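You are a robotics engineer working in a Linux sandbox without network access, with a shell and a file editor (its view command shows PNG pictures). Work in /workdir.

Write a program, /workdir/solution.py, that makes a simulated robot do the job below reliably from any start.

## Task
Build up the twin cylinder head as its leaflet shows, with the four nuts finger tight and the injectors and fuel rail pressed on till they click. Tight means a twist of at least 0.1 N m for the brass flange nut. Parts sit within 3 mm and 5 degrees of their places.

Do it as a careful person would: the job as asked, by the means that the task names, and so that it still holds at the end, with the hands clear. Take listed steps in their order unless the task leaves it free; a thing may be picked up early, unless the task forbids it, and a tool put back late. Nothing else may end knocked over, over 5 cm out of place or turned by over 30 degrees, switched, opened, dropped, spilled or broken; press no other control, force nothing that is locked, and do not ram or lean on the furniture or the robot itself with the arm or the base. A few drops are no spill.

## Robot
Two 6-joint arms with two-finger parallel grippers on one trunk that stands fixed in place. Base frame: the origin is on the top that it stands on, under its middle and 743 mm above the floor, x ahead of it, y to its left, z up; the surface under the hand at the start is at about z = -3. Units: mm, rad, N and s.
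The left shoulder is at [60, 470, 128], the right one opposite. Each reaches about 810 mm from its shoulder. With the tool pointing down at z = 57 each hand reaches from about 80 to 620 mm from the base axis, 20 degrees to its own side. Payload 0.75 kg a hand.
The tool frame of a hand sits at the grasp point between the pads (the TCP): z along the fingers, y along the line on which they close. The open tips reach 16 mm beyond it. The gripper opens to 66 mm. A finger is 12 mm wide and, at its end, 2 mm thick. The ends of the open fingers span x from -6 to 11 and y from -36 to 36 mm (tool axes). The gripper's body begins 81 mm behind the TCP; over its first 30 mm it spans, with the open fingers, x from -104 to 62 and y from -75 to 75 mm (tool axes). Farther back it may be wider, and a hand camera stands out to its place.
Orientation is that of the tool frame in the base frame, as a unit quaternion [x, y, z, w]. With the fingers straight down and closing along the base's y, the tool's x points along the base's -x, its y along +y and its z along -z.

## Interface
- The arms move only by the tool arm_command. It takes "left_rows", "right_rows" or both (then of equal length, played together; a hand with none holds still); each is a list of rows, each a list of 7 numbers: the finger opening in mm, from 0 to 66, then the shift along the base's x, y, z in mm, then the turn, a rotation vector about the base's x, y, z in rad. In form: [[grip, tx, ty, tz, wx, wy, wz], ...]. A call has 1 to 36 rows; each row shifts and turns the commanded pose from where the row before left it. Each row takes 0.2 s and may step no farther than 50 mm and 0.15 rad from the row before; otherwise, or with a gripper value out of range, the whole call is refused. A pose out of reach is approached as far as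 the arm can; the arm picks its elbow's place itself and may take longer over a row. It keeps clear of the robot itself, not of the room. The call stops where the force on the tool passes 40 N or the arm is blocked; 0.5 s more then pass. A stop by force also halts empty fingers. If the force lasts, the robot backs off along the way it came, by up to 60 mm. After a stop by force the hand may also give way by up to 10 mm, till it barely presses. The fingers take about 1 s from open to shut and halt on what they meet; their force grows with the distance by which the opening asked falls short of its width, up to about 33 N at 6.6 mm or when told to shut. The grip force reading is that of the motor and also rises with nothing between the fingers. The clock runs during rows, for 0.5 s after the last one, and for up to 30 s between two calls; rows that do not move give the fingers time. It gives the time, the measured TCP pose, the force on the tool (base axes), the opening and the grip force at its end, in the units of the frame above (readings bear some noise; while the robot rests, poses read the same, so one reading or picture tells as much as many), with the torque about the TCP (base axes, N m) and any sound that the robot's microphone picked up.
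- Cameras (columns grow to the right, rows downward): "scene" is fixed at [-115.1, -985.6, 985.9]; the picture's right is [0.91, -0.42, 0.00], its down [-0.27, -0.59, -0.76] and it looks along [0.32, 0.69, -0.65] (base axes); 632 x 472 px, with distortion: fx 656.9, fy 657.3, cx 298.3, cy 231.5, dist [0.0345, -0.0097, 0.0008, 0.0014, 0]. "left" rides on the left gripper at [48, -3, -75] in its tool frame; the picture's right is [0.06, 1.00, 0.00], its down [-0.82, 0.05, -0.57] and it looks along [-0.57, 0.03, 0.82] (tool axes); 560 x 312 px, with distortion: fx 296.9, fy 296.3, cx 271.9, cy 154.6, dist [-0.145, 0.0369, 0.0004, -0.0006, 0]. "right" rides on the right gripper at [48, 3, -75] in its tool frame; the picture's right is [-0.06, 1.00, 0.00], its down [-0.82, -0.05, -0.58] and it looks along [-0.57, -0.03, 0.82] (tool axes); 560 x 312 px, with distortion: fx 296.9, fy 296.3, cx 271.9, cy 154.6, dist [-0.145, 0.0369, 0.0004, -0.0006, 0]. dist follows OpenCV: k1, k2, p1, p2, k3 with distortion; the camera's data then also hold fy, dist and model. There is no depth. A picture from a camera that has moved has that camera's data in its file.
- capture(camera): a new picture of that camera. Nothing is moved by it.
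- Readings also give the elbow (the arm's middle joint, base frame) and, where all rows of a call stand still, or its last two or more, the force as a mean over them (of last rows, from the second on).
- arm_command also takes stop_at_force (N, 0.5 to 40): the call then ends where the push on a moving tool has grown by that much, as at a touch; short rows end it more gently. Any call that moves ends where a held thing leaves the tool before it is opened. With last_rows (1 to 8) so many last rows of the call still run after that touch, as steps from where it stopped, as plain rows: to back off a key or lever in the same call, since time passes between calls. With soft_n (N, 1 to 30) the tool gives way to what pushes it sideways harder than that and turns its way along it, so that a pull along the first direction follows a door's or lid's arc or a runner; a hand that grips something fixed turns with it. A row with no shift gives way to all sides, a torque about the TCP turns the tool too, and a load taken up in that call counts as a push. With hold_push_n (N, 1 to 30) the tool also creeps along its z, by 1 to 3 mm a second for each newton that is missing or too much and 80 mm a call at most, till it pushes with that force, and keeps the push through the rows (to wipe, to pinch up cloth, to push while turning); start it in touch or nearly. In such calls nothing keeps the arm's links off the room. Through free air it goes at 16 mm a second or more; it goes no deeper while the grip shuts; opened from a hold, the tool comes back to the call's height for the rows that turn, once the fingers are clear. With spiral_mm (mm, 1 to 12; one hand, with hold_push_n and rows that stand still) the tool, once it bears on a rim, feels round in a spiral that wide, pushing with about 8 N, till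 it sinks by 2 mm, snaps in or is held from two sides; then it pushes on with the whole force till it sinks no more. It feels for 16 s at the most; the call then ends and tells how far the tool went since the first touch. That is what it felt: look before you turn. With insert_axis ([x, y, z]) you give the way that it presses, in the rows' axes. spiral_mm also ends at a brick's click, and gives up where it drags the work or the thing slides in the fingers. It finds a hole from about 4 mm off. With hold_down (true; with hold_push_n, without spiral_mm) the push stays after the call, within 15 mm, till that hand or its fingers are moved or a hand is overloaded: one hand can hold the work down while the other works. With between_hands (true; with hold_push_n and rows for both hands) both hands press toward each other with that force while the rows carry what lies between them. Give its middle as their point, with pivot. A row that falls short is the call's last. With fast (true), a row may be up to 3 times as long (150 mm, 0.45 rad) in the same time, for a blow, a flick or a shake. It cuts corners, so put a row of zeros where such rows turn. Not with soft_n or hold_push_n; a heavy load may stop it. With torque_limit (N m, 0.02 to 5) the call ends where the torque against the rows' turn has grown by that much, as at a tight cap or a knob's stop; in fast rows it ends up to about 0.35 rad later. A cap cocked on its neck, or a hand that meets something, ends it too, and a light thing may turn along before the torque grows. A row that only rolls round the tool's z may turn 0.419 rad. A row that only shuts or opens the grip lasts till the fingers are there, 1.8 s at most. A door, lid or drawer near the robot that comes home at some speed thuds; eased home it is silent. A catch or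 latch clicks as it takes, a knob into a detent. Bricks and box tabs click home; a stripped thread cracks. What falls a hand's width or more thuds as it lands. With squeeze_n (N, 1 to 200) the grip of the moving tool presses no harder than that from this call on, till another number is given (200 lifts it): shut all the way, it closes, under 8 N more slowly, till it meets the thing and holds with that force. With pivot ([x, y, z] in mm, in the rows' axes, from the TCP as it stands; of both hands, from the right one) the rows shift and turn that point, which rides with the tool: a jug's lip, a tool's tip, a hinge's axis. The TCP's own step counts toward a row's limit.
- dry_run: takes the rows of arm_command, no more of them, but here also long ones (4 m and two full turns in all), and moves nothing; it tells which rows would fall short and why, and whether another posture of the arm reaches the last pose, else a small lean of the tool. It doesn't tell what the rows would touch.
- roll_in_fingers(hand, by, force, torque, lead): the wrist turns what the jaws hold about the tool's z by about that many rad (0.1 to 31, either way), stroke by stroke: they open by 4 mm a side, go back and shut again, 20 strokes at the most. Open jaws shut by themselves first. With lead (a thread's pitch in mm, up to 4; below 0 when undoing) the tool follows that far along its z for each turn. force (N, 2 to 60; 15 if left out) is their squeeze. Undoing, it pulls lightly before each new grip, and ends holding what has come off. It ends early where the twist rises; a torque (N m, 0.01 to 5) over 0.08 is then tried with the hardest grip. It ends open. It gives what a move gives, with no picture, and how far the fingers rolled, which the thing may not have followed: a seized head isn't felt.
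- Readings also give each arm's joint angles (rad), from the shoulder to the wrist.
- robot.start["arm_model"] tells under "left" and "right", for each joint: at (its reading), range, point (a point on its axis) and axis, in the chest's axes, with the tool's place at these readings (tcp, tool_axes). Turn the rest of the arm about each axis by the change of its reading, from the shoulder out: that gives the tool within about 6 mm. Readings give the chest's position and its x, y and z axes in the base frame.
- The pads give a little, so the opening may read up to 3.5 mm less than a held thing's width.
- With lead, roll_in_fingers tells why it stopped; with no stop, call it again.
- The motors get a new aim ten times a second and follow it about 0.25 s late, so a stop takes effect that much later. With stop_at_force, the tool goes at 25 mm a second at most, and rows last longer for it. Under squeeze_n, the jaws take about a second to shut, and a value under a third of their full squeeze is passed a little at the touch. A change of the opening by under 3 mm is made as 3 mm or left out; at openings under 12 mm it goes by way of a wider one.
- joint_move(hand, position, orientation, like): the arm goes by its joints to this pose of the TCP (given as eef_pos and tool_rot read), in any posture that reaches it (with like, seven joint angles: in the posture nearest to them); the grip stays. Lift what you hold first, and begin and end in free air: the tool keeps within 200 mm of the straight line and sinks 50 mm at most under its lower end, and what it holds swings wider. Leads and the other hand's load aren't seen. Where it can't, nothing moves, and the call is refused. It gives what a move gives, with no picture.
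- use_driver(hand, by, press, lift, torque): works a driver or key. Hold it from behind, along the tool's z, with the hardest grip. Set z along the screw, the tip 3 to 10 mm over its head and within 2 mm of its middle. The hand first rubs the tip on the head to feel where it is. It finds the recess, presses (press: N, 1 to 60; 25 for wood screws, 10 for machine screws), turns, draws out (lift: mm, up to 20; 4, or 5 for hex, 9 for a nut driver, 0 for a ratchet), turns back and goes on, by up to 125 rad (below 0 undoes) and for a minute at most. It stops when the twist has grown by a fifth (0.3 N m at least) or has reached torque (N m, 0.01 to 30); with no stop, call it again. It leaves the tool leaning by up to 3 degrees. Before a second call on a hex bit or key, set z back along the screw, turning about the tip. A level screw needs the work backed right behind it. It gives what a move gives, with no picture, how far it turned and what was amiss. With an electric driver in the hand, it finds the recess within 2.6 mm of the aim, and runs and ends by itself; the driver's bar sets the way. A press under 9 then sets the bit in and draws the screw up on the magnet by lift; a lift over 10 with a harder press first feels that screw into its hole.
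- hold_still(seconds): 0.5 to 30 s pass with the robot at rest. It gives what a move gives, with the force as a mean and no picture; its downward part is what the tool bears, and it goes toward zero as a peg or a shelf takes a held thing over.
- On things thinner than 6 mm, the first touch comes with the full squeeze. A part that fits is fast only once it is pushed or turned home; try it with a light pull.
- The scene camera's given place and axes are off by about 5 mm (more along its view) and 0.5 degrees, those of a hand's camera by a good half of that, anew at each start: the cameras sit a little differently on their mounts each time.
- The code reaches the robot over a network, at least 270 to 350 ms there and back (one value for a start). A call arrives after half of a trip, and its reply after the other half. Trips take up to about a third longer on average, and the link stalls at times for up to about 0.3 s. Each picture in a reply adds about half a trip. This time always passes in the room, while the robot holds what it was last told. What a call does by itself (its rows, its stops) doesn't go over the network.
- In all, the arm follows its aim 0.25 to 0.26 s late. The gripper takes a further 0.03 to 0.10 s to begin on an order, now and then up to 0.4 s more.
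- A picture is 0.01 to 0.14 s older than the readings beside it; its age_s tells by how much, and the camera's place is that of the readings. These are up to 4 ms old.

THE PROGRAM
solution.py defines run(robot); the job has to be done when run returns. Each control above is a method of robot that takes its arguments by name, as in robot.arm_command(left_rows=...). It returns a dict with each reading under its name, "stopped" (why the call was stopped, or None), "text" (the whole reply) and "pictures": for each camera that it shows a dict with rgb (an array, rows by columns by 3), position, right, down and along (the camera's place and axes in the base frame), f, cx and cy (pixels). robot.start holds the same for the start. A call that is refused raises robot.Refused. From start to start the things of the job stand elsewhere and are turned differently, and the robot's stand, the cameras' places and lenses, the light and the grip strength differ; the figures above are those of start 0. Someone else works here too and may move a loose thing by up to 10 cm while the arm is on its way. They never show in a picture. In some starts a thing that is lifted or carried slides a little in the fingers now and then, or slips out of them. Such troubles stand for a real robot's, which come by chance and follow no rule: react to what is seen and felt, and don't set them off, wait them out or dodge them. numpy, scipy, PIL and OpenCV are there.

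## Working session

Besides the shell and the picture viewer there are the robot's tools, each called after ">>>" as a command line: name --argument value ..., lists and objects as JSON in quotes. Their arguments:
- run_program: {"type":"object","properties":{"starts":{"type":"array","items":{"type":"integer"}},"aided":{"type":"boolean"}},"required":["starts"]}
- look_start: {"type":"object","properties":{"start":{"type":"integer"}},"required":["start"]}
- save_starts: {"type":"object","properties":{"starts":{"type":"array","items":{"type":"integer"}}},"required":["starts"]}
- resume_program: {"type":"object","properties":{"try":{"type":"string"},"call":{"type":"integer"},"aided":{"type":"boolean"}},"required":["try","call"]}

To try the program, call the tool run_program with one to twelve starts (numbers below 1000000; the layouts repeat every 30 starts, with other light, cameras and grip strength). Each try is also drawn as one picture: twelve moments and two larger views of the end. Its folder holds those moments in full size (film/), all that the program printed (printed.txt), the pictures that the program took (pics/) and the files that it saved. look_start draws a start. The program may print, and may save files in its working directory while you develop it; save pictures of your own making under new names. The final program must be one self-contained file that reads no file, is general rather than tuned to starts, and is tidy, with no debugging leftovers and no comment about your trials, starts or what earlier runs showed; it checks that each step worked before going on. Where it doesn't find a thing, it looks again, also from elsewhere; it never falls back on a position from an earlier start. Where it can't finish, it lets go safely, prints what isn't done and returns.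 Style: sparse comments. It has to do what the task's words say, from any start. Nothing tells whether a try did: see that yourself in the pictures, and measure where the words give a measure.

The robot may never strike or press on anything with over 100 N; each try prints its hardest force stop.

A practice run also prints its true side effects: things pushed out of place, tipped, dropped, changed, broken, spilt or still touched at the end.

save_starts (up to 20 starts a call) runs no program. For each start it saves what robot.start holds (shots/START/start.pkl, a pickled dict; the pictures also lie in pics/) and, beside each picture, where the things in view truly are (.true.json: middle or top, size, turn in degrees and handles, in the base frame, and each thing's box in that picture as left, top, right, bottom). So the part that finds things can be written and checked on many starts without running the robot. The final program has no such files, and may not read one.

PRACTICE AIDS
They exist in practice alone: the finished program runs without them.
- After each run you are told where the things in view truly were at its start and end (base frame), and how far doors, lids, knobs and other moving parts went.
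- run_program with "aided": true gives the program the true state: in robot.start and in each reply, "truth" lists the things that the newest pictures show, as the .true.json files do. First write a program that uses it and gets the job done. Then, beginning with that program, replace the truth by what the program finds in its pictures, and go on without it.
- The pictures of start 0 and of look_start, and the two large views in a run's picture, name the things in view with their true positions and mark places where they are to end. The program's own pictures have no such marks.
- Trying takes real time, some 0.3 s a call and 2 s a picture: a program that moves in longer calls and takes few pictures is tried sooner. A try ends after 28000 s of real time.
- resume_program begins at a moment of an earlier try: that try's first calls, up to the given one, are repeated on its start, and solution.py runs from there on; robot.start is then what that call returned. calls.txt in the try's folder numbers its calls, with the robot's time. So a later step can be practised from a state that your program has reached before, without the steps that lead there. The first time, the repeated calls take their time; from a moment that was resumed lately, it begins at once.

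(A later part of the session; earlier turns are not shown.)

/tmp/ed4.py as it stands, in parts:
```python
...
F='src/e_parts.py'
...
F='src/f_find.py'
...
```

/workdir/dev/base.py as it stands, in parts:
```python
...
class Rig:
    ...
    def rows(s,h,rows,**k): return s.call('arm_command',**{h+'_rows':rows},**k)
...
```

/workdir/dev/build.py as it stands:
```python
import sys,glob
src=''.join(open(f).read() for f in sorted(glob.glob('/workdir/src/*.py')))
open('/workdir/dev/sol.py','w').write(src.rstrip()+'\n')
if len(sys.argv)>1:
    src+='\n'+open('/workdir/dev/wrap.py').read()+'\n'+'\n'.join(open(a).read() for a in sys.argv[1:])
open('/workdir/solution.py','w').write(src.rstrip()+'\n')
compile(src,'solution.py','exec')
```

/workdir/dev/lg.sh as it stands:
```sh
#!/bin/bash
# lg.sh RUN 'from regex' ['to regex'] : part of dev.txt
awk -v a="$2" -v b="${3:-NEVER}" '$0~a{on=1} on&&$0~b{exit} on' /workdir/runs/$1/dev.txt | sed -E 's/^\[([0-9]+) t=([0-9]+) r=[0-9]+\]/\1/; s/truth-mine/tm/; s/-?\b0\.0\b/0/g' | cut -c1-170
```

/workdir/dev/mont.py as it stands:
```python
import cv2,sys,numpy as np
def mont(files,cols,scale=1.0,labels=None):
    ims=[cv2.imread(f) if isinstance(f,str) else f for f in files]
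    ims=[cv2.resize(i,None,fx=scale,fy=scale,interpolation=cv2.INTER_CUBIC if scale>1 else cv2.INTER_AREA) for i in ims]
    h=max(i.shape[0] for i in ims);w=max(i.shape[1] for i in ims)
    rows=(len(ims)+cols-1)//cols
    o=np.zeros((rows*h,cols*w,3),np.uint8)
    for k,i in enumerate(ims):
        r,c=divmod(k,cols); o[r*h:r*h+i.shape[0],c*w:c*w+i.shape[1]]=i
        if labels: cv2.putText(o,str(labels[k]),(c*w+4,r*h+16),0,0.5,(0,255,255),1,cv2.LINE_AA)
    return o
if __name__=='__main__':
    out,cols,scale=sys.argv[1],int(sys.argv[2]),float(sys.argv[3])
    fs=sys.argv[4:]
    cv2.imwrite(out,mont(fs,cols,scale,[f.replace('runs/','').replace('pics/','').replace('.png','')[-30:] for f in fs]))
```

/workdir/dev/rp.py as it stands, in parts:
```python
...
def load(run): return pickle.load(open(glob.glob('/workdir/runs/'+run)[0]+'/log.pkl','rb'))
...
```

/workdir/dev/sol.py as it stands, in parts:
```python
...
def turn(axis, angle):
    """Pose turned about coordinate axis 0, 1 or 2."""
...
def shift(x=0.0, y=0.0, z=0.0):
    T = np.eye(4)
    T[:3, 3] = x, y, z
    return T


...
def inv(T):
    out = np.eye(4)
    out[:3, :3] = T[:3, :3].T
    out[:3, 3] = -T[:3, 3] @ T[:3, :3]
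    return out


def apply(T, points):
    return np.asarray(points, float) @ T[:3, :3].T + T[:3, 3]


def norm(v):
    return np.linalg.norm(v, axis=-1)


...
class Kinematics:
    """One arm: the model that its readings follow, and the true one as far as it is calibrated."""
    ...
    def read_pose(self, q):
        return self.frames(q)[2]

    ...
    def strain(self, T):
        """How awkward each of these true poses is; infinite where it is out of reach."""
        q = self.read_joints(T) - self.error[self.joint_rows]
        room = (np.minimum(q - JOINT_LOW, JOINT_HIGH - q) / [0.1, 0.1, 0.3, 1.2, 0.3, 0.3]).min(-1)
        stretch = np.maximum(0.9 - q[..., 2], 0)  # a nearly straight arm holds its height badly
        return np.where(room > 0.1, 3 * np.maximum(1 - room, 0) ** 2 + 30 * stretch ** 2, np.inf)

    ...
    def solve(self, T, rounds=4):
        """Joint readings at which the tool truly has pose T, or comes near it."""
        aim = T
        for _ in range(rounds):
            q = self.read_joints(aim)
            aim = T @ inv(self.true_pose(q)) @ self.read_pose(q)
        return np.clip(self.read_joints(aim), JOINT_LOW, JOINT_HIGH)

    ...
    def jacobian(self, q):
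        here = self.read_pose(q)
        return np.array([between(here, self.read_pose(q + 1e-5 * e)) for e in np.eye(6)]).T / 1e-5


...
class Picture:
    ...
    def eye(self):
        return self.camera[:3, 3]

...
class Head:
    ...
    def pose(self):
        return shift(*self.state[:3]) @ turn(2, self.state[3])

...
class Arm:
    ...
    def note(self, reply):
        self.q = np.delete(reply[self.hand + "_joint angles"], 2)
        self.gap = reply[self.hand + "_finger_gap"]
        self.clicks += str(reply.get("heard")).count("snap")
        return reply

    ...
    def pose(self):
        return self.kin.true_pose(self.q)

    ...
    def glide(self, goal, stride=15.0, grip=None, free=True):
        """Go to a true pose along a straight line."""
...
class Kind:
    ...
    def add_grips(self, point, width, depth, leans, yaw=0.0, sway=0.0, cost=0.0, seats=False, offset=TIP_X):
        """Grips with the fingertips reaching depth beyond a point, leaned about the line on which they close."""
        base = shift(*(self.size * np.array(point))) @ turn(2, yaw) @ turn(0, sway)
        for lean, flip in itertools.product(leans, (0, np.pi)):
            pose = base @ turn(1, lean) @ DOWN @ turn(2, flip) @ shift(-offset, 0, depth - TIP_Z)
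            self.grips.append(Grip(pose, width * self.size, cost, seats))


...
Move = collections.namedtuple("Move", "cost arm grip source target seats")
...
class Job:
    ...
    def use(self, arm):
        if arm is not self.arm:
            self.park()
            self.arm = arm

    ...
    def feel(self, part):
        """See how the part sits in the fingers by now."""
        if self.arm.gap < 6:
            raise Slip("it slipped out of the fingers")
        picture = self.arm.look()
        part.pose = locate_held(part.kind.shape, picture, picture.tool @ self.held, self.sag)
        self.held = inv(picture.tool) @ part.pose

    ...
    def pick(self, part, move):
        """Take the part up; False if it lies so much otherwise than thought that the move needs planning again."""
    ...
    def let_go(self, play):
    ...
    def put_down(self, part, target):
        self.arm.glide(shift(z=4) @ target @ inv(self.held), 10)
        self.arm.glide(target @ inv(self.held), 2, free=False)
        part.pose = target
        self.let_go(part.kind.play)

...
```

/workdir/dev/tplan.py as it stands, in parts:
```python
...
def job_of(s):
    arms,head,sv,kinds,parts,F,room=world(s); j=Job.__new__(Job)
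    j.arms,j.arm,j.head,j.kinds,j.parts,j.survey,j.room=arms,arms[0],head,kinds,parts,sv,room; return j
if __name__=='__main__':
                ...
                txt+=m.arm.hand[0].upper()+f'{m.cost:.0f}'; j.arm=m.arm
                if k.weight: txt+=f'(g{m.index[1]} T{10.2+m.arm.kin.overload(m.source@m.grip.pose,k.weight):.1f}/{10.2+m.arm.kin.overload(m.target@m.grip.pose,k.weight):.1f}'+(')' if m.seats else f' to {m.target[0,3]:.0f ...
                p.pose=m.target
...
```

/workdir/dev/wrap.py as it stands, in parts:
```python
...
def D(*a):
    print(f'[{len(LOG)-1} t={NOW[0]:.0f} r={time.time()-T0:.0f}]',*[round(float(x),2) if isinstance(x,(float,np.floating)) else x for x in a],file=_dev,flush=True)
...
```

>>> run_program --starts '[35,52,33,53]' --aided true

```text
start 35: the program ran to its end; ended at 267 s after 131 calls; force stops 0; side effects: none; picture: runs/026_start35/film.png
truly, at the start (base frame, mm): shimmed tappet middle [340.0, 358.0, 11.0], turned -15.0 degrees; shimmed tappet middle [597.0, 391.0, 11.0], turned 122.0 degrees; shimmed tappet middle [141.0, 110.0, 11.0], turned 55.0 degrees; shimmed tappet middle [657.0, 244.0, 11.0], turned 87.0 degrees; camshaft middle [491.0, 173.0, 21.0], turned 83.0 degrees; cam bearing cap middle [495.0, -21.0, 7.0], turned -62.0 degrees; cam bearing cap middle [383.0, -175.0, 7.0], turned 88.0 degrees; brass flange nut middle [112.0, -18.0, 4.0], turned -117.0 degrees; brass flange nut middle [241.0, -301.0, 4.0], turned -112.0 degrees; brass flange nut middle [430.0, -298.0, 4.0], turned 105.0 degrees; brass flange nut middle [520.0, -237.0, 4.0], turned -49.0 degrees; port injector middle [475.0, -127.0, 7.0], turned 69.0 degrees; port injector middle [318.0, -143.0, 7.0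], turned -4.0 degrees; fuel rail middle [106.0, -201.0, 8.0], turned 75.0 degrees; cylinder head leaflet middle [656.0, -22.0, 127.0], turned -90.0 degrees
truly, at the end (base frame, mm): shimmed tappet middle [340.0, 358.0, 11.0], turned -15.0 degrees; shimmed tappet middle [597.0, 391.0, 11.0], turned 122.0 degrees; shimmed tappet middle [141.0, 110.0, 11.0], turned 55.0 degrees; shimmed tappet middle [657.0, 244.0, 11.0], turned 87.0 degrees; camshaft middle [336.0, 59.0, 112.0], turned -91.0 degrees; cam bearing cap middle [495.0, -21.0, 7.0], turned -62.0 degrees; cam bearing cap middle [383.0, -175.0, 7.0], turned 88.0 degrees; brass flange nut middle [112.0, -18.0, 4.0], turned -117.0 degrees; brass flange nut middle [241.0, -301.0, 4.0], turned -112.0 degrees; brass flange nut middle [430.0, -298.0, 4.0], turned 105.0 degrees; brass flange nut middle [520.0, -237.0, 4.0], turned -49.0 degrees; port injector middle [475.0, -127.0, 7.0], turned 69.0 degrees; fuel rail middle [106.0, -201.0, 8.0], turned 75.0 degrees; long lead boot middle [316.0, 525.0, 7.0], turned -1.0 degrees; long lead boot middle [274.0, 518.0, 7.0], turned -1.0 degrees; long lead boot middle [232.0, 526.0, 7.0], turned -1.0 degrees
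The cylinder head is built up.

start 52: the program ran to its end; ended at 340 s after 161 calls; force stops 1, the hardest at 45 N; side effects: none; picture: runs/026_start52/film.png
truly, at the start (base frame, mm): shimmed tappet middle [511.0, 390.0, 10.0], turned 128.0 degrees; shimmed tappet middle [227.0, 217.0, 10.0], turned 94.0 degrees; shimmed tappet middle [414.0, 358.0, 10.0], turned -179.0 degrees; shimmed tappet middle [170.0, 263.0, 10.0], turned -65.0 degrees; camshaft middle [427.0, 184.0, 22.0], turned 121.0 degrees; cam bearing cap middle [608.0, -293.0, 7.0], turned 111.0 degrees; cam bearing cap middle [199.0, -98.0, 7.0], turned -78.0 degrees; brass flange nut middle [224.0, 52.0, 4.0], turned 121.0 degrees; brass flange nut middle [85.0, -253.0, 4.0], turned -11.0 degrees; brass flange nut middle [396.0, -448.0, 4.0], turned -131.0 degrees; brass flange nut middle [356.0, -454.0, 4.0], turned -19.0 degrees; port injector middle [494.0, -179.0, 7.0], turned -157.0 degrees; port injector middle [313.0, -367.0, 7.0], turned 174.0 degrees; fuel rail middle [341.0, -272.0, 8.0], turned -20.0 degrees; cylinder head leaflet middle [691.0, 12.0, 123.0], turned -94.0 degrees
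truly, at the end (base frame, mm): shimmed tappet middle [227.0, 217.0, 10.0], turned 94.0 degrees; shimmed tappet middle [414.0, 358.0, 10.0], turned -179.0 degrees; shimmed tappet middle [170.0, 263.0, 10.0], turned -65.0 degrees; camshaft middle [369.0, -13.0, 109.0], turned -91.0 degrees; cam bearing cap middle [608.0, -293.0, 7.0], turned 111.0 degrees; cam bearing cap middle [199.0, -98.0, 7.0], turned -78.0 degrees; brass flange nut middle [224.0, 52.0, 4.0], turned 121.0 degrees; brass flange nut middle [85.0, -253.0, 4.0], turned -11.0 degrees; brass flange nut middle [396.0, -448.0, 4.0], turned -131.0 degrees; brass flange nut middle [356.0, -454.0, 4.0], turned -19.0 degrees; port injector middle [494.0, -179.0, 7.0], turned -157.0 degrees; port injector middle [313.0, -367.0, 7.0], turned 174.0 degrees; fuel rail middle [341.0, -272.0, 8.0], turned -20.0 degrees; long lead boot middle [313.0, 446.0, 7.0], turned -1.0 degrees; long lead boot middle [355.0, 453.0, 7.0], turned -1.0 degrees; long lead boot middle [271.0, 455.0, 7.0], turned -1.0 degrees
The cylinder head is built up.

start 33: the program ran to its end; ended at 237 s after 123 calls; force stops 0; side effects: none; picture: runs/026_start33/film.png
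truly, at the start (base frame, mm): shimmed tappet middle [155.0, 217.0, 8.0], turned -27.0 degrees; shimmed tappet middle [237.0, 336.0, 8.0], turned -36.0 degrees; shimmed tappet middle [506.0, -50.0, 8.0], turned 16.0 degrees; shimmed tappet middle [382.0, 336.0, 8.0], turned -28.0 degrees; camshaft middle [410.0, 152.0, 18.0], turned 173.0 degrees; cam bearing cap middle [366.0, -362.0, 4.0], turned -159.0 degrees; cam bearing cap middle [157.0, -44.0, 4.0], turned 40.0 degrees; brass flange nut middle [212.0, 157.0, 1.0], turned 159.0 degrees; brass flange nut middle [490.0, -147.0, 1.0], turned -112.0 degrees; brass flange nut middle [509.0, -345.0, 1.0], turned -42.0 degrees; brass flange nut middle [358.0, -250.0, 1.0], turned 177.0 degrees; port injector middle [521.0, 51.0, 4.0], turned -148.0 degrees; port injector middle [442.0, -379.0, 4.0], turned 9.0 degrees; cylinder head leaflet middle [667.0, -44.0, 119.0], turned -94.0 degrees
truly, at the end (base frame, mm): shimmed tappet middle [155.0, 217.0, 8.0], turned -27.0 degrees; shimmed tappet middle [237.0, 336.0, 8.0], turned -36.0 degrees; shimmed tappet middle [506.0, -50.0, 8.0], turned 16.0 degrees; shimmed tappet middle [382.0, 336.0, 8.0], turned -28.0 degrees; camshaft middle [356.0, 6.0, 107.0], turned -92.0 degrees; cam bearing cap middle [366.0, -362.0, 4.0], turned -159.0 degrees; cam bearing cap middle [157.0, -44.0, 4.0], turned 40.0 degrees; brass flange nut middle [212.0, 157.0, 1.0], turned 159.0 degrees; brass flange nut middle [490.0, -147.0, 1.0], turned -112.0 degrees; brass flange nut middle [509.0, -345.0, 1.0], turned -42.0 degrees; brass flange nut middle [358.0, -250.0, 1.0], turned 177.0 degrees; port injector middle [521.0, 51.0, 4.0], turned -148.0 degrees; port injector middle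 [442.0, -379.0, 4.0], turned 9.0 degrees; fuel rail middle [190.0, -248.0, 5.0], turned 58.0 degrees; long lead boot middle [308.0, 467.0, 4.0], turned -2.0 degrees; long lead boot middle [350.0, 474.0, 4.0], turned -2.0 degrees
The cylinder head is built up.

start 53: the program ran to its end; ended at 275 s after 138 calls; force stops 0; side effects: none; picture: runs/026_start53/film.png
truly, at the start (base frame, mm): shimmed tappet middle [469.0, 70.0, 8.0], turned -169.0 degrees; shimmed tappet middle [215.0, 371.0, 8.0], turned 131.0 degrees; shimmed tappet middle [386.0, 473.0, 8.0], turned -101.0 degrees; shimmed tappet middle [503.0, 251.0, 8.0], turned -165.0 degrees; camshaft middle [301.0, 247.0, 20.0], turned 14.0 degrees; cam bearing cap middle [399.0, -124.0, 5.0], turned 18.0 degrees; cam bearing cap middle [278.0, -155.0, 5.0], turned 103.0 degrees; brass flange nut middle [181.0, 69.0, 2.0], turned 20.0 degrees; brass flange nut middle [166.0, -142.0, 2.0], turned 148.0 degrees; brass flange nut middle [176.0, -48.0, 2.0], turned 46.0 degrees; brass flange nut middle [297.0, -229.0, 2.0], turned -157.0 degrees; port injector middle [122.0, 14.0, 5.0], turned 177.0 degrees; port injector middle [173.0, -212.0, 5.0], turned -107.0 degrees; fuel rail middle [473.0, -388.0, 6.0], turned 126.0 degrees; cylinder head leaflet middle [649.0, 65.0, 127.0], turned -89.0 degrees
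truly, at the end (base frame, mm): shimmed tappet middle [469.0, 70.0, 8.0], turned -169.0 degrees; shimmed tappet middle [215.0, 371.0, 8.0], turned 131.0 degrees; shimmed tappet middle [386.0, 473.0, 8.0], turned -101.0 degrees; camshaft middle [329.0, 81.0, 97.0], turned -89.0 degrees; cam bearing cap middle [399.0, -124.0, 5.0], turned 18.0 degrees; cam bearing cap middle [278.0, -155.0, 5.0], turned 103.0 degrees; brass flange nut middle [181.0, 69.0, 2.0], turned 20.0 degrees; brass flange nut middle [166.0, -142.0, 2.0], turned 148.0 degrees; brass flange nut middle [176.0, -48.0, 2.0], turned 46.0 degrees; brass flange nut middle [297.0, -229.0, 2.0], turned -157.0 degrees; port injector middle [122.0, 14.0, 5.0], turned 177.0 degrees; port injector middle [173.0, -212.0, 5.0], turned -107.0 degrees; fuel rail middle [473.0, -388.0, 6.0], turned 126.0 degrees; long lead boot middle [302.0, 548.0, 6.0], turned 1.0 degrees; long lead boot middle [260.0, 540.0, 6.0], turned 1.0 degrees; long lead boot middle [218.0, 547.0, 6.0], turned 1.0 degrees
The cylinder head is built up.
```

```bash
cd /workdir && sed -i 's/; return j$/; j.failures=[]; return j/; s/g{m.index\[1\]}/g{[g is m.grip for g in k.grips].index(True)}/' dev/tplan.py; for s in 35 52 33 53; do echo; dev/lg.sh 026_start$s install | head -40; done
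```

```text
80 == install camshaft [0 0 28.7]
80 plan left cost 29 grip 9 from [489.9 185.0 21.1] stage [461.0 393.7 21.2]
83  spot 0.51 [0.7 -2.2 0.8] z -1.1 tm [0.5 -9.9 -0.9] tilt 13 yaw 83.0
83 plan left cost 25 grip 40 from [490.5 182.9 21.9] stage [461.0 393.7 21.2]
85  spot 0.48 [-0.9 2.4 0.5] z 0.2 tm [1.3 -12.2 -1.4] tilt 13 yaw 83.0
87  spot 0.40 [-0.2 0.3 0.1] z 0.5 tm [1.5 -12.6 -1.5] tilt 13 yaw 83.0
92  grasp 0.45 gap -0.3 [-0.4 -0.2 0.1][-1.9 0.1 0] at [146.8 147.7 -58.0] tm [1.4 -12.1 -2.1] tilt 10 yaw 83.0
96  feel 0.31 gap 0 [0.2 -0.2 5.8][-1.9 -4.1 0] at [118.8 330.5 -36.7] tm [-3.1 2.4 0.2] tilt 7 yaw -28.0
102 plan left cost 2 grip 22 from [450.0 400.0 22.2] SEAT
104  spot 0.60 [0.6 -8.6 0.1] z 0.1 tm [-4.6 1.6 -1.3] tilt 23 yaw -27.0
104 plan left cost 2 grip 3 from [450.6 391.4 22.3] SEAT
106  spot 0.39 [-1.0 0.1 -0.9] z -0.6 tm [-3.7 1.5 -0.3] tilt 23 yaw -27.0
108  spot 0.42 [0.1 0.5 -0.5] z -1.9 tm [-3.8 1.1 0.2] tilt 23 yaw -27.0
113  grasp 0.44 gap -0.3 [0.7 0.1 -0.2][-0.6 0 -0.2] at [116.4 323.9 -60.5] tm [-4.2 0.8 0.5] tilt 25 yaw -27.0
116  feel 0.45 gap -0.3 [0.7 0.1 -0.2][-0.6 0 -0.2] at [4.2 3.2 70.2] tm [1.5 5.9 0.3] tilt 4 yaw -90.0
125  feel 0.31 gap -0.3 [0.7 0.1 -0.2][-0.6 0 -0.2] at [0.6 -0.5 29.4] tm [1.4 4.8 -0.1] tilt 4 yaw -91.0
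125  sink True [0.7 -0.3 29.5] 
130  misfit 0.43 [-0.1 -0.6 -1.2] [-0.2 2.4 0.2] tm [1.0 5.8 -1.2] tilt 4 yaw -91.0
130 DONE camshaft
131 end cpu 29.79

82 == install camshaft [0 0 28.7]
82 plan left cost 17 grip 26 from [424.3 189.6 20.1] stage [100.0 112.3 19.2]
85  spot 0.52 [-0.8 0 0.2] z -3.2 tm [3.5 -5.6 1.7] tilt 10 yaw 121.0
87  spot 0.62 [-0.2 0.4 -0.4] z -3.5 tm [3.7 -6.0 2.1] tilt 10 yaw 121.0
91  grasp 0.43 gap -0.3 [0.1 0.2 -0.4][0.8 0 0.5] at [40.6 230.7 -58.6] tm [4.0 -6.2 3.1] tilt 10 yaw 121.0
94  feel 0.12 gap -0.3 [0.1 0.2 -0.4][0.8 0 0.5] at [-262.1 135.1 -33.0] tm [0.3 -10.7 3.2] tilt 5 yaw 87.0
100 plan left cost 7 grip 31 from [100.0 100.0 20.1] SEAT
102  spot 0.44 [-5.4 -0.3 -1.0] z -1.4 tm [0.4 -9.7 1.9] tilt 9 yaw 89.0
102 plan left cost 6 grip 31 from [94.6 99.7 19.1] SEAT
104  spot 0.52 [-0.2 -0.2 -0.1] z -0.9 tm [0.6 -9.5 1.9] tilt 9 yaw 89.0
106  spot 0.52 [0.4 0 -0.1] z -1.0 tm [0.2 -9.6 2.0] tilt 9 yaw 89.0
113  grasp 0.38 gap -0.3 [-0.3 -0.2 -0.4][-2.0 0 -0.9] at [-267.3 133.9 -59.2] tm [-1.0 -9.6 1.3] tilt 9 yaw 89.0
117  feel 0.04 gap 0.1 [-0.3 -0.2 -0.4][-2.0 0 -0.9] at [-27.2 -25.7 89.9] tm [0 -1.8 -0.2] tilt 20 yaw -122.0
119   ! {'stopped': 'stopped in row 1 (left hand): the force on the tool passed its limit at 45 N (the readings are from after the stop)'}
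119 SETBACK in lower : the arm was blocked
129 plan left cost 8 grip 32 from [94.6 99.7 19.1] SEAT
131  spot 0.55 [-6.6 18.9 0.5] z -0.4 tm [-1.0 -9.6 1.4] tilt 10 yaw 88.0
131 plan left cost 8 grip 32 from [88.0 118.6 19.6] SEAT
133  spot 0.58 [-0.8 1.0 -0.3] z -0.7 tm [-0.3 -10.6 1.7] tilt 10 yaw 88.0
135  spot 0.50 [-0.2 0.1 -0.5] z -1.3 tm [-0.1 -10.6 2.2] tilt 10 yaw 88.0
140  grasp 0.35 gap -0.3 [0.3 0.2 -0.2][0.8 0.1 -0.2] at [-275.3 153.1 -59.5] tm [-1.1 -10.7 1.6] tilt 11 yaw 88.0
144  feel 0.06 gap -0.3 [0.3 0.2 -0.2][0.8 0.1 -0.2] at [-4.5 -0.3 67.2] tm [2.6 10.7 -2.3] tilt 12 yaw -99.0
155  feel 0.50 gap -0.3 [0.7 0.2 2.9][0.8 0.9 -0.2] at [0 0.2 27.3] tm [1.8 11.3 0.9] tilt 1 yaw -91.0
155  sink True [0.1 0.4 26.7] 
160  misfit 0.44 [0.2 0.4 -1.6] [-0.5 -1.1 -0.3] tm [1.7 10.2 1.0] tilt 1 yaw -91.0
160 DONE camshaft
161 end cpu 29.48

82 == install camshaft [0 0 28.7]
82 plan left cost 13 grip 25 from [402.3 154.3 17.3] SEAT
85  spot 0.55 [0.6 0.6 0.6] z 0.7 tm [7.1 -2.9 0] tilt 9 yaw 173.0
87  spot 0.64 [-0.4 0 0.5] z 0.6 tm [7.4 -2.9 -0.5] tilt 9 yaw 173.0
91  grasp 0.68 gap -0.5 [0.2 0.1 -0.4][0 0.1 0.1] at [26.4 162.7 -57.9] tm [7.4 -2.2 -0.5] tilt 9 yaw 173.0
94  feel 0.12 gap -0.5 [0.2 0.1 -0.4][0 0.1 0.1] at [-1.6 -1.0 69.4] tm [0.2 6.7 -1.4] tilt 11 yaw -96.0
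102  sink False [0.4 0.9 44.4] [-0.7, 6.4, -5.0]
104  feel 0.33 gap -0.5 [-0.3 0.1 3.3][0 4.8 0] at [1.3 0.1 52.8] tm [-0.3 6.7 1.0] tilt 7 yaw -95.0
117  feel 0.49 gap -0.5 [-0.6 0.1 2.1][0 5.8 0] at [0.9 0.7 30.6] tm [-0.3 7.0 -0.3] tilt 2 yaw -92.0
117  sink True [0.7 0.2 30.6] 
122  misfit 0.49 [-0.3 0.1 -0.9] [-0.2 0.7 0.1] tm [-0.3 6.6 -0.8] tilt 1 yaw -92.0
122 DONE camshaft
123 end cpu 27.14

80 == install camshaft [0 0 28.7]
80 plan left cost 15 grip 41 from [307.7 253.3 18.2] SEAT
83  spot 0.53 [-0.3 -0.7 1.7] z -0.2 tm [-6.4 -5.6 0] tilt 8 yaw 14.0
85  spot 0.54 [-0.4 -0.4 -0.3] z -0.1 tm [-6.0 -5.2 0.3] tilt 8 yaw 14.0
91  grasp 0.43 gap -0.5 [-0.2 0.1 -1.4][0.3 0 0.2] at [-9.3 202.7 -55.7] tm [-7.0 -5.8 0.8] tilt 7 yaw 14.0
95  feel 0.05 gap -0.5 [-0.2 0.1 -1.4][0.3 0 0.2] at [0.6 -0.2 76.3] tm [-2.5 1.5 -6.5] tilt 16 yaw -85.0
105  feel 0.45 gap -0.5 [0.4 0.1 1.3][0.3 -0.2 0.3] at [0 -0.5 28.1] tm [-1.0 2.7 0.6] tilt 7 yaw -89.0
105  sink True [-0.6 -0.1 27.9] 
110  misfit 0.55 [-0.1 -0.6 -0.9] [-0.2 4.8 -0.1] tm [-0.9 2.9 0] tilt 7 yaw -89.0
110 SETBACK in inspect : it doesn't sit right
114 plan left cost 2 grip 24 from [329.9 76.1 97.0] SEAT
116  spot 0.57 [0 -0.7 -0.6] z 70.7 tm [-0.9 3.5 0.6] tilt 7 yaw -89.0
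118  spot 0.51 [-0.2 -0.2 -0.1] z 70.3 tm [-0.7 3.8 0.7] tilt 7 yaw -89.0
123  grasp 0.48 gap -0.6 [-0.6 0.1 -1.3][0 0 0.2] at [-0.1 -1.4 27.4] tm [-0.9 3.7 0.4] tilt 7 yaw -89.0
126  feel 0.34 gap -0.6 [-0.6 0.1 -1.3][0 0 0.2] at [0.1 -0.1 70.4] tm [-1.1 3.4 0] tilt 1 yaw -90.0
132  feel 0.47 gap -0.6 [-0.4 0.1 -1.4][0 -0.7 0.1] at [0.3 1.0 28.8] tm [-1.3 3.3 0.2] tilt 1 yaw -89.0
132  sink True [0.3 0.7 29.0] 
137  misfit 0.49 [0 0.5 -1.3] [-0.5 -2.2 -0.2] tm [-1.0 3.8 0.4] tilt 2 yaw -89.0
137 DONE camshaft
138 end cpu 26.77
```

```bash
cd /workdir && cat > dev/jl.py <<'E'
# joint log: jl.py RUN hand from to [truth name]
import sys; sys.path.insert(0,'/workdir/dev')
from rp import *
run,h,a,b=sys.argv[1:5]; L=load(run); CK=pickle.load(open(glob.glob('/workdir/runs/'+run)[0]+'/ckpt.pkl','rb'))
kin=Kinematics(h,next(e for e in L if e)[2]['chest position'],np.eye(4))
I=lambda v:' '.join(str(int(round(x))) for x in v)
for i in range(int(a),min(int(b),len(L))):
    r=L[i][2]
    if h+'_rows' not in L[i][1]: continue
    q=np.delete(r[h+'_joint angles'],2); rows=np.array(L[i][1][h+'_rows']); T=kin.read_pose(q)
    tr=sorted([t for t in r.get('truth') or [] if len(sys.argv)>5 and sys.argv[5] in t['name']],key=lambda t:norm(t['centre']-T[:3,3]))[:1]
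    print(i,f"t{r['t']:.1f} n{len(rows)} g{rows[0,0]:.0f}/{r[h+'_finger_gap']} d[{I(rows[:,1:4].sum(0))}] p[{I(T[:3,3])}] q[{I(1e3*q)}] lag[{I(1e3*(q-CK[i]['arms'][h=='right']['aim'])) if i in CK else ''}] F[{I(r[h+'_force'])}]",(r['stopped'] or '')[8:17],*[f"tr[{I(t['centre'])}] {t['tilt']} {t['yaw']:.0f}" for t in tr])
E
python3 dev/jl.py 026_start52 left 114 121 camsh;python3 dev/jl.py 026_start52 left 141 150 camsh;  python3 dev/jl.py 026_start53 left 92 100 camsh; python3 dev/rp.py 3 400 026_start52 117 144 026_start53 95
```

```text
114 t234.9 n6 g0/32.8 d[1 -2 45] p[97 84 67] q[1278 579 1431 394 1726 -508] lag[-1 24 7 -2 -4 -1] F[0 0 -11]  tr[95 89 52] 8 86
115 t243.1 n36 g0/32.8 d[199 -60 130] p[288 10 190] q[1129 293 1349 -51 1140 1778] lag[-150 -262 -75 -447 -590 2285] F[1 -10 -5]  tr[288 -2 180] 28 -158
116 t247.3 n17 g0/33.2 d[78 -14 -60] p[348 -21 173] q[1108 278 1609 -433 476 2801] lag[7 -26 -8 -1 -1 0] F[-6 -19 6]  tr[339 -51 172] 20 -122
118 t250.5 n8 g0/21.6 d[24 23 -39] p[357 -15 157] q[1094 297 1634 -494 447 2819] lag[6 -27 -9 -1 1 -5] F[-8 -29 15]  tr[344 -57 158] 19 -118
119 t251.8 n1 g0/22.0 d[16 19 -24] p[353 -17 155] q[1100 300 1635 -489 447 2805] lag[0 -15 -5 -1 -3 0] F[0 -1 -4] in row 1  tr[341 -59 153] 17 -118
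120 t252.8 n1 g0/21.6 d[0 -1 11] p[353 -17 154] q[1100 300 1635 -482 447 2789] lag[0 0 0 7 0 -16] F[1 -3 -6]  tr[341 -59 153] 16 -118
141 t299.5 n6 g0/32.8 d[3 -6 54] p[89 112 66] q[1264 333 1778 424 1391 2606] lag[1 21 8 -2 -6 2] F[1 1 -12]  tr[87 110 50] 12 88
142 t307.6 n36 g0/32.8 d[196 -53 131] p[282 52 210] q[1166 195 1419 -208 1251 459] lag[-97 -117 -351 -634 -146 -2145] F[1 -1 -6]  tr[283 45 203] 32 -45
143 t311.8 n16 g0/32.8 d[84 -59 -48] p[363 -3 151] q[1129 412 1374 -468 913 -271] lag[2 -26 8 2 3 1] F[-6 7 -8]  tr[365 -13 147] 12 -99
145 t314.1 n4 g0/32.8 d[4 3 -23] p[366 -6 140] q[1129 426 1398 -503 864 -250] lag[2 -27 -7 1 3 -1] F[-3 -2 -1]  tr[368 -16 136] 8 -97
146 t315.3 n1 g0/32.8 d[2 3 -7] p[369 -4 135] q[1124 433 1403 -510 859 -253] lag[2 -27 -8 -6 -2 -4] F[-1 -2 -3]  tr[371 -15 131] 4 -95
147 t316.3 n1 g0/32.8 d[-1 1 -2] p[370 -2 129] q[1121 440 1408 -510 859 -246] lag[-1 -26 -7 -2 -4 -1] F[0 -3 -2]  tr[372 -12 125] 4 -94
148 t317.4 n1 g0/32.8 d[-1 -2 37] p[369 -2 132] q[1121 438 1401 -499 867 -246] lag[-3 28 5 0 -2 -1] F[0 -1 -11]  tr[371 -12 127] 4 -94
149 t318.5 n1 g0/32.8 d[-1 2 -5] p[369 -2 131] q[1121 440 1400 -499 869 -244] lag[-3 28 -9 3 5 1] F[3 -6 -9]  tr[371 -13 127] 4 -94
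92 t191.8 n6 g0/19.1 d[5 -5 47] p[315 249 61] q[592 21 2159 276 862 -2475] lag[3 17 7 0 -3 -1] F[0 0 -8]  tr[301 246 46] 11 16
93 t199.9 n36 g0/19.1 d[19 -117 129] p[341 130 195] q[754 311 1288 281 1600 557] lag[165 307 -864 5 735 3031] F[-4 4 -8]  tr[355 129 176] 31 169
94 t205.2 n22 g0/19.1 d[-13 -64 -23] p[330 63 156] q[857 597 972 321 1742 2416] lag[-1 24 -8 1 4 1] F[6 -6 -3]  tr[328 78 136] 16 -85
96 t207.8 n5 g0/19.1 d[1 -3 -48] p[331 61 132] q[857 609 1035 323 1670 2400] lag[-1 -24 -9 0 2 1] F[2 -1 0]  tr[329 77 115] 8 -88
97 t209.1 n1 g0/19.1 d[-1 2 23] p[330 62 131] q[857 606 1042 323 1667 2396] lag[-1 24 -7 2 2 -3] F[7 -8 -3]  tr[329 78 114] 8 -88
98 t210.1 n1 g0/19.1 d[0 0 -24] p[329 62 130] q[859 604 1049 321 1663 2396] lag[1 -27 -4 0 -6 -3] F[3 -1 -1]  tr[328 79 114] 8 -89
99 t211.3 n1 g0/19.1 d[3 -2 4] p[330 62 128] q[859 616 1035 321 1674 2400] lag[2 -21 3 -2 -1 -2] F[-4 6 -6]  tr[329 78 112] 8 -89
```

View /workdir/v/a.jpg

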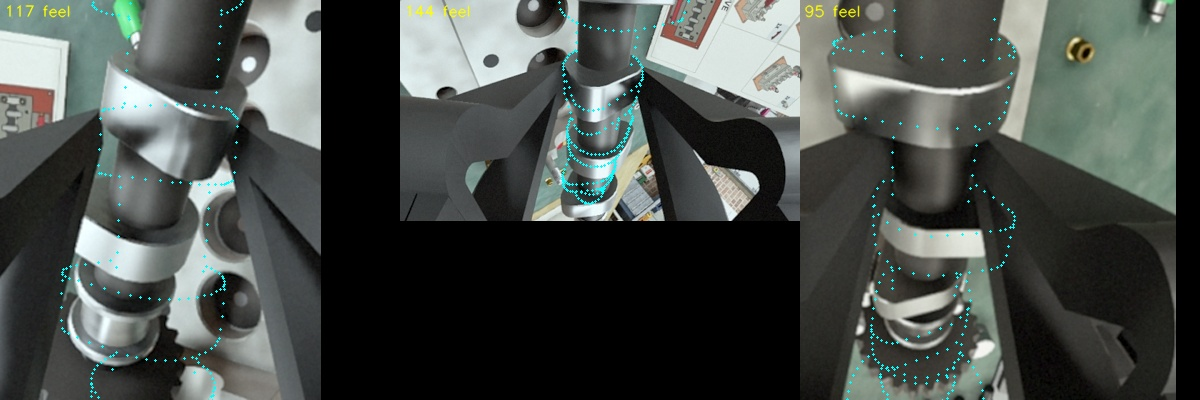

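```bash
cd /workdir && cat > dev/pivot.py <<'E'
import sys,re; sys.path.insert(0,'/workdir/dev')
from rp import *
for d in sorted(glob.glob('/workdir/runs/'+sys.argv[1])):
    try: L=pickle.load(open(d+'/log.pkl','rb'))
    except Exception as e: continue
    for i,e in enumerate(L):
        if e and e[3].get('kind')=='Camshaft' and e[3].get('tag') in('feel','grasp') and L[i-1][1].get(e[1]['camera']+'_rows',[[1]])[0][0]==0 and L[i-2][1].get(e[1]['camera']+'_rows',[[0]])[0][0]>0:
            h=e[1]['camera']; k=e[3]['size']; G=inv(e[3]['pose'])@e[3]['tool']; z=G[:3,2]; c=apply(G,[3,0,0]); c=c-z*(c[1:]@z[1:])/(z[1:]@z[1:])
            out=[]
            for x in L[i+1:i+5]:
                if h+'_rows' not in x[1]: break
                out+=[f"{x[2]['t']-e[2]['t']:.0f}s:{t['tilt']}" for t in x[2].get('truth') or [] if 'camsh' in t['name']]
            print(d.split('/')[-1],i,f"k{k:.2f} x{c[0]/k:.1f} depth {norm(apply(G,[3,0,16])-c):.1f} sway{np.arctan2(z[1],-z[2]):.2f} lean{np.arcsin(z[0]):.2f} gap{L[i-1][2][h+'_finger_gap']/k:.1f} F{L[i-1][2][h+'_grasp_force']:.0f}",*out)
E
python3 dev/pivot.py '0[12]*_start*'
```

```text
Traceback (most recent call last):
  File "/workdir/dev/pivot.py", line 12, in <module>
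    out+=[f"{x[2]['t']-e[2]['t']:.0f}s:{t['tilt']}" for t in x[2].get('truth') or [] if 'camsh' in t['name']]
                       ~~~~^^^^^
KeyError: 't'
```

```bash
cd /workdir && sed -i "s/-e\[2\]\['t'\]/-L[i-1][2]['t']/" dev/pivot.py && python3 dev/pivot.py '0[12]*_start*'
```

```text
019_start2 205 k0.98 x-21.3 depth 8.3 sway0.38 lean0.26 gap31.6 F31 2s:10 7s:1
020_start1 285 k0.93 x-19.9 depth 8.8 sway0.38 lean-0.00 gap31.8 F29 3s:2 10s:1
020_start1 398 k0.93 x-20.8 depth 8.8 sway0.38 lean0.25 gap31.8 F29 3s:13 11s:3
020_start1 497 k0.93 x-22.0 depth 7.8 sway0.38 lean-0.24 gap31.3 F29 3s:20 10s:1
020_start1 603 k0.93 x-21.9 depth 8.9 sway0.38 lean-0.01 gap31.3 F29 3s:6 5s:0
020_start12 197 k1.02 x-20.4 depth 7.2 sway0.38 lean-0.00 gap31.9 F33 3s:12 9s:1
020_start17 181 k0.92 x-20.8 depth 7.9 sway0.38 lean0.00 gap31.6 F30 3s:1 10s:2
020_start2 176 k0.98 x-59.1 depth 9.0 sway-0.38 lean-0.00 gap31.7 F31 2s:11 7s:1
020_start5 226 k1.07 x-20.6 depth 7.8 sway0.38 lean-0.25 gap31.7 F33 3s:11 4s:10 6s:10 8s:8
020_start5 245 k1.07 x-21.0 depth 7.6 sway0.37 lean-0.25 gap31.7 F33 3s:6 4s:4 6s:3 8s:6
020_start5 265 k1.07 x-21.6 depth 8.2 sway0.37 lean-0.00 gap31.7 F33 3s:8 4s:1 6s:1 8s:8
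020_start5 284 k1.07 x-20.8 depth 8.1 sway0.38 lean-0.25 gap31.7 F33 3s:6 4s:4 6s:4 8s:3
021_start12 198 k1.02 x-20.7 depth 7.6 sway0.37 lean0.01 gap31.5 F33 3s:11 8s:2
021_start17 274 k0.92 x-21.1 depth 8.3 sway0.38 lean-0.00 gap31.6 F30 3s:2 10s:3
025_start43 92 k0.93 x0.7 depth 7.9 sway-0.29 lean0.00 gap20.4 F33 3s:11 4s:12 11s:8
025_start43 110 k0.93 x-22.2 depth 8.1 sway0.38 lean0.50 gap31.4 F33 3s:12 11s:57 18s:8
025_start52 95 k1.03 x-21.6 depth 7.9 sway0.38 lean0.00 gap31.7 F33 3s:9 4s:9 12s:26 16s:13
025_start59 98 k0.92 x-0.9 depth 9.1 sway-0.00 lean-0.00 gap20.6 F32 3s:7 4s:5 12s:8 18s:5
025_start59 119 k0.92 x-20.5 depth 7.5 sway0.38 lean0.00 gap31.7 F33 3s:9 4s:9 12s:3 14s:2
026_start33 91 k1.05 x-21.2 depth 8.4 sway0.38 lean-0.00 gap31.5 F33 3s:8 10s:11
026_start35 92 k1.07 x-0.4 depth 7.0 sway-0.33 lean0.00 gap20.7 F33 3s:7 11s:7 12s:7
026_start35 113 k1.07 x-59.5 depth 8.4 sway-0.37 lean0.25 gap31.7 F32 3s:25 8s:4
026_start52 91 k1.03 x-20.9 depth 8.4 sway0.39 lean-0.25 gap31.7 F33 3s:10 9s:5
026_start52 113 k1.03 x-20.7 depth 8.3 sway0.66 lean0.50 gap31.7 F33 3s:8 11s:28 15s:20
026_start52 140 k1.03 x-20.7 depth 8.1 sway0.63 lean0.25 gap31.7 F33 3s:12 11s:32 15s:12
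026_start53 91 k0.94 x0.2 depth 8.4 sway-0.30 lean-0.00 gap20.3 F33 3s:11 11s:31 16s:16
026_start53 123 k0.94 x-21.6 depth 9.3 sway0.38 lean-0.00 gap31.3 F33 3s:7 5s:1
```

```bash
cd /workdir && cat > /tmp/a.py <<'E'
import sys,re; sys.path.insert(0,'/workdir/dev')
from rp import *
for d in sorted(glob.glob('/workdir/runs/02[0156]*')):
    L=pickle.load(open(d+'/log.pkl','rb'))
    for i,e in enumerate(L):
        if e and e[3].get('kind')=='Camshaft' and e[3].get('tag') in('feel','grasp') and L[i-1][1].get(e[1]['camera']+'_rows',[[1]])[0][0]==0 and L[i-2][1].get(e[1]['camera']+'_rows',[[0]])[0][0]>0:
            h=e[1]['camera']; k=e[3]['size']; H=inv(e[3]['tool'])@e[3]['pose']; kin=Kinematics(h,[0,0,128],np.eye(4)); out=[]
            for x in L[i+1:i+4]:
                if h+'_rows' not in x[1] or x[2]['stopped']: break
                r=x[2]; q=np.delete(r[h+'_joint angles'],2); T=kin.read_pose(q); J=kin.jacobian(q)
                tau=J.T@np.r_[np.array(r[h+'_force'])/1000,r[h+'_moment']]; F=np.array([0,0,-5*k**3])
                t=[J.T@np.r_[F,np.cross(T[:3,:3]@apply(H,[c*k,0,0]),F)]/1000 for c in (0,1)]; s=t[1]-t[0]; w=np.array([0,0,0,1/.04,1/.12,1/.04])**2
                out.append(f'{(w*s)@(tau-t[0])/((w*s)@s):.0f}±{1/np.sqrt((w*s)@s):.0f}')
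            print(d.split('/')[-1],i,f'grip {inv(H)[0,3]/k:.0f}',*out)
E
python3 /tmp/a.py | paste - -
```

```text
020_start1 285 grip -23 28±21 -63±15	020_start1 398 grip -26 63±25 -53±14
020_start1 497 grip -17 -78±24 -55±16	020_start1 603 grip -19 -83±15 -80±15
020_start12 197 grip -23 -76±8 -58±11	020_start17 181 grip -24 46±18 -140±17
020_start2 176 grip -62 -17±11 -105±11	020_start5 226 grip -16 -63±7
020_start5 245 grip -22 -58±6	020_start5 265 grip -24 -83±6
020_start5 284 grip -16 -89±7	021_start12 198 grip -18 -69±8 -32±11
021_start17 274 grip -24 27±18 -214±17	025_start43 92 grip 4 -16±14 -18±13 -42±16
025_start43 110 grip -29 88±14 -218±33 126±18	025_start52 95 grip -19 -113±12 -63±12 100±14
025_start59 98 grip 2 -93±12 -120±12 -134±13	025_start59 119 grip -17 -123±22 -117±22 -2±14
026_start33 91 grip -24 -10±10 -25±11	026_start35 92 grip 2 -37±7 -56±10 -58±10
026_start35 113 grip -64 -83±14 -25±7	026_start52 91 grip -16 -156±12 -43±13
026_start52 113 grip -27 -53±11 -195±8 -173±9	026_start52 140 grip -20 -89±12 -49±14 -125±10
026_start53 91 grip -3 -108±15 -33±17 -42±13	026_start53 123 grip -18 -79±17 -167±16
```

```bash
cd /workdir && cat > dev/e7.py <<'E'
def tcam(): return [(t['centre'],t['tilt'],t['yaw']) for t in RB[0].truth or [] if 'camsh' in t['name']]
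def experiment(j):
    kind=j.kinds[1]; part=next(p for p in j.parts if p.kind is kind); arm=j.arms[0]; j.use(arm)
    n=len(kind.grips); kind.add_grips((-40,0,0),20.9,5,[0],seats=True)
    for gs in (4,5),(24,25),(n,n+1),(42,43):
        g=min((kind.grips[i] for i in gs),key=lambda g:arm.kin.strain(part.pose@g.pose)+.1*abs(arm.kin.solve(part.pose@g.pose)[5]))
        try:
            for _ in range(3):
                m=Move(0,arm,g,part.pose,part.pose,False)
                if j.pick(part,m): break
            D('GRIP',gs,arm.gap,tcam())
            yaw=np.arctan2(part.pose[1,0],part.pose[0,0]); lev=shift(*m.source[:3,3]+[-10,15,70])@turn(2,yaw)
            arm.glide(lev@inv(j.held),8); D('level',tcam())
            for _ in range(2): arm.note(j.robot.hold_still(seconds=8)); D('held',tcam())
            for _ in range(2):
                arm.glide(shift(0,40,40)@lev@inv(j.held),15); arm.glide(lev@inv(j.held),15); D('moved',tcam())
            j.feel(part)
            j.put_down(part,m.source)
        except Setback as e:
            D('failed',e); j.let_go(8)
E
python3 dev/build.py dev/full.py dev/e7.py; sed -n 82,85p runs/026_start52/calls.txt | cut -c1-100; python3 -c "
import json,glob
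d=json.load(open(glob.glob('/workdir/shots/1/pics/*scene.true.json')[0])); d=d if isinstance(d,list) else d.get('things',d); print([t for t in d if 'camsh' in t['name']])"
```

```text
82 151.0 s arm_command
83 177.5 s arm_command
84 183.0 s arm_command
85 183.4 s capture
[{'name': 'camshaft', 'centre': [396.0, 269.0, 28.0], 'size': [240.0, 59.0, 59.0], 'yaw': 173.0, 'tilt': 0, 'foot_top_z': [-2.0, 57.0], 'box': [115, 253, 210, 354]}]
```

>>> resume_program --try "026_start52" --call 83 --aided true

```text
start 52: the program ran to its end; ended at 362 s after 85 calls; force stops 1, the hardest at 44 N; side effects: none; picture: runs/027_start52/film.png
truly, at the start (base frame, mm): shimmed tappet middle [511.0, 390.0, 10.0], turned 128.0 degrees; shimmed tappet middle [227.0, 217.0, 10.0], turned 94.0 degrees; shimmed tappet middle [414.0, 358.0, 10.0], turned -179.0 degrees; shimmed tappet middle [170.0, 263.0, 10.0], turned -65.0 degrees; camshaft middle [427.0, 184.0, 22.0], turned 121.0 degrees; cam bearing cap middle [608.0, -293.0, 7.0], turned 111.0 degrees; cam bearing cap middle [199.0, -98.0, 7.0], turned -78.0 degrees; brass flange nut middle [224.0, 52.0, 4.0], turned 121.0 degrees; brass flange nut middle [85.0, -253.0, 4.0], turned -11.0 degrees; brass flange nut middle [396.0, -448.0, 4.0], turned -131.0 degrees; brass flange nut middle [356.0, -454.0, 4.0], turned -19.0 degrees; port injector middle [494.0, -179.0, 7.0], turned -157.0 degrees; port injector middle [313.0, -367.0, 7.0], turned 174.0 degrees; fuel rail middle [341.0, -272.0, 8.0], turned -20.0 degrees; cylinder head leaflet middle [691.0, 12.0, 123.0], turned -94.0 degrees
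truly, at the end (base frame, mm): shimmed tappet middle [227.0, 217.0, 10.0], turned 94.0 degrees; shimmed tappet middle [414.0, 358.0, 10.0], turned -179.0 degrees; shimmed tappet middle [170.0, 263.0, 10.0], turned -65.0 degrees; camshaft middle [434.0, 191.0, 22.0], turned 122.0 degrees; cam bearing cap middle [608.0, -293.0, 7.0], turned 111.0 degrees; cam bearing cap middle [199.0, -98.0, 7.0], turned -78.0 degrees; brass flange nut middle [224.0, 52.0, 4.0], turned 121.0 degrees; brass flange nut middle [85.0, -253.0, 4.0], turned -11.0 degrees; brass flange nut middle [396.0, -448.0, 4.0], turned -131.0 degrees; brass flange nut middle [356.0, -454.0, 4.0], turned -19.0 degrees; port injector middle [494.0, -179.0, 7.0], turned -157.0 degrees; port injector middle [313.0, -367.0, 7.0], turned 174.0 degrees; fuel rail middle [341.0, -272.0, 8.0], turned -20.0 degrees; long lead boot middle [355.0, 453.0, 7.0], turned -1.0 degrees; long lead boot middle [313.0, 446.0, 7.0], turned -1.0 degrees; long lead boot middle [271.0, 455.0, 7.0], turned -1.0 degrees
```

```bash
cd /workdir && dev/lg.sh 027_start52 RESUMED | grep -v spot
```

```text
83 RESUMED /workdir/runs/026_start52/ckpt.pkl 83 0
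86   ! {'stopped': 'stopped in row 5 (left hand): the force on the tool passed its limit at 44 N (the readings are from after the stop)'}
86 SETBACK in pick : the arm was blocked
86 failed the arm was blocked
102  grasp 0.53 gap -0.3 [2.7 0 0.8][0.1 0.1 0.4] at [41.7 229.1 -57.2] tm [2.9 -4.6 0.3] tilt 10 yaw 121.0
103 GRIP (24, 25) 32.8 [([428.0, 184.0, 53.0], 9, 120.0)]
104 level [([419.0, 199.0, 91.0], 9, 118.0)]
105 held [([419.0, 199.0, 91.0], 9, 118.0)]
106 held [([419.0, 199.0, 91.0], 9, 118.0)]
108 moved [([418.0, 200.0, 91.0], 9, 118.0)]
110 moved [([418.0, 201.0, 92.0], 9, 118.0)]
111  feel 0.11 gap -0.3 [2.7 0 0.8][0.1 0.1 0.4] at [32.3 245.0 11.6] tm [2.9 -4.4 0] tilt 9 yaw 118.0
129  grasp 0.54 gap -0.4 [-0.8 -0.2 -0.9][-0.2 0.1 0.1] at [42.6 228.8 -56.6] tm [3.1 -5.2 0.7] tilt 5 yaw 120.0
130 GRIP (46, 47) 21.2 [([428.0, 182.0, 53.0], 6, 121.0)]
131 level [([418.0, 198.0, 92.0], 1, 120.0)]
132 held [([419.0, 198.0, 93.0], 1, 120.0)]
133 held [([419.0, 198.0, 93.0], 1, 120.0)]
135 moved [([419.0, 202.0, 91.0], 1, 120.0)]
137 moved [([418.0, 202.0, 90.0], 1, 120.0)]
138  feel 0.51 gap -0.4 [-0.8 -0.2 -0.9][-0.2 0.1 0.1] at [32.3 246.5 10.2] tm [3.2 -4.8 -0.5] tilt 1 yaw 120.0
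153  grasp 0.54 gap -0.4 [-0.1 0 0.2][-0.4 -0.1 0.1] at [42.6 227.6 -57.4] tm [3.1 -5.0 1.5] tilt 7 yaw 121.0
154 GRIP (42, 43) 21.2 [([429.0, 183.0, 48.0], 9, 122.0)]
155 level [([417.0, 200.0, 82.0], 22, 120.0)]
156 held [([417.0, 200.0, 82.0], 22, 120.0)]
157 held [([417.0, 200.0, 83.0], 22, 120.0)]
159 moved [([417.0, 201.0, 84.0], 22, 120.0)]
161 moved [([415.0, 203.0, 83.0], 22, 120.0)]
162  feel 0.10 gap -0.4 [0.2 0 9.1][-0.4 -1.8 0.1] at [31.1 245.6 1.9] tm [1.2 -3.0 0.7] tilt 22 yaw 120.0
168 end cpu 5.36
```

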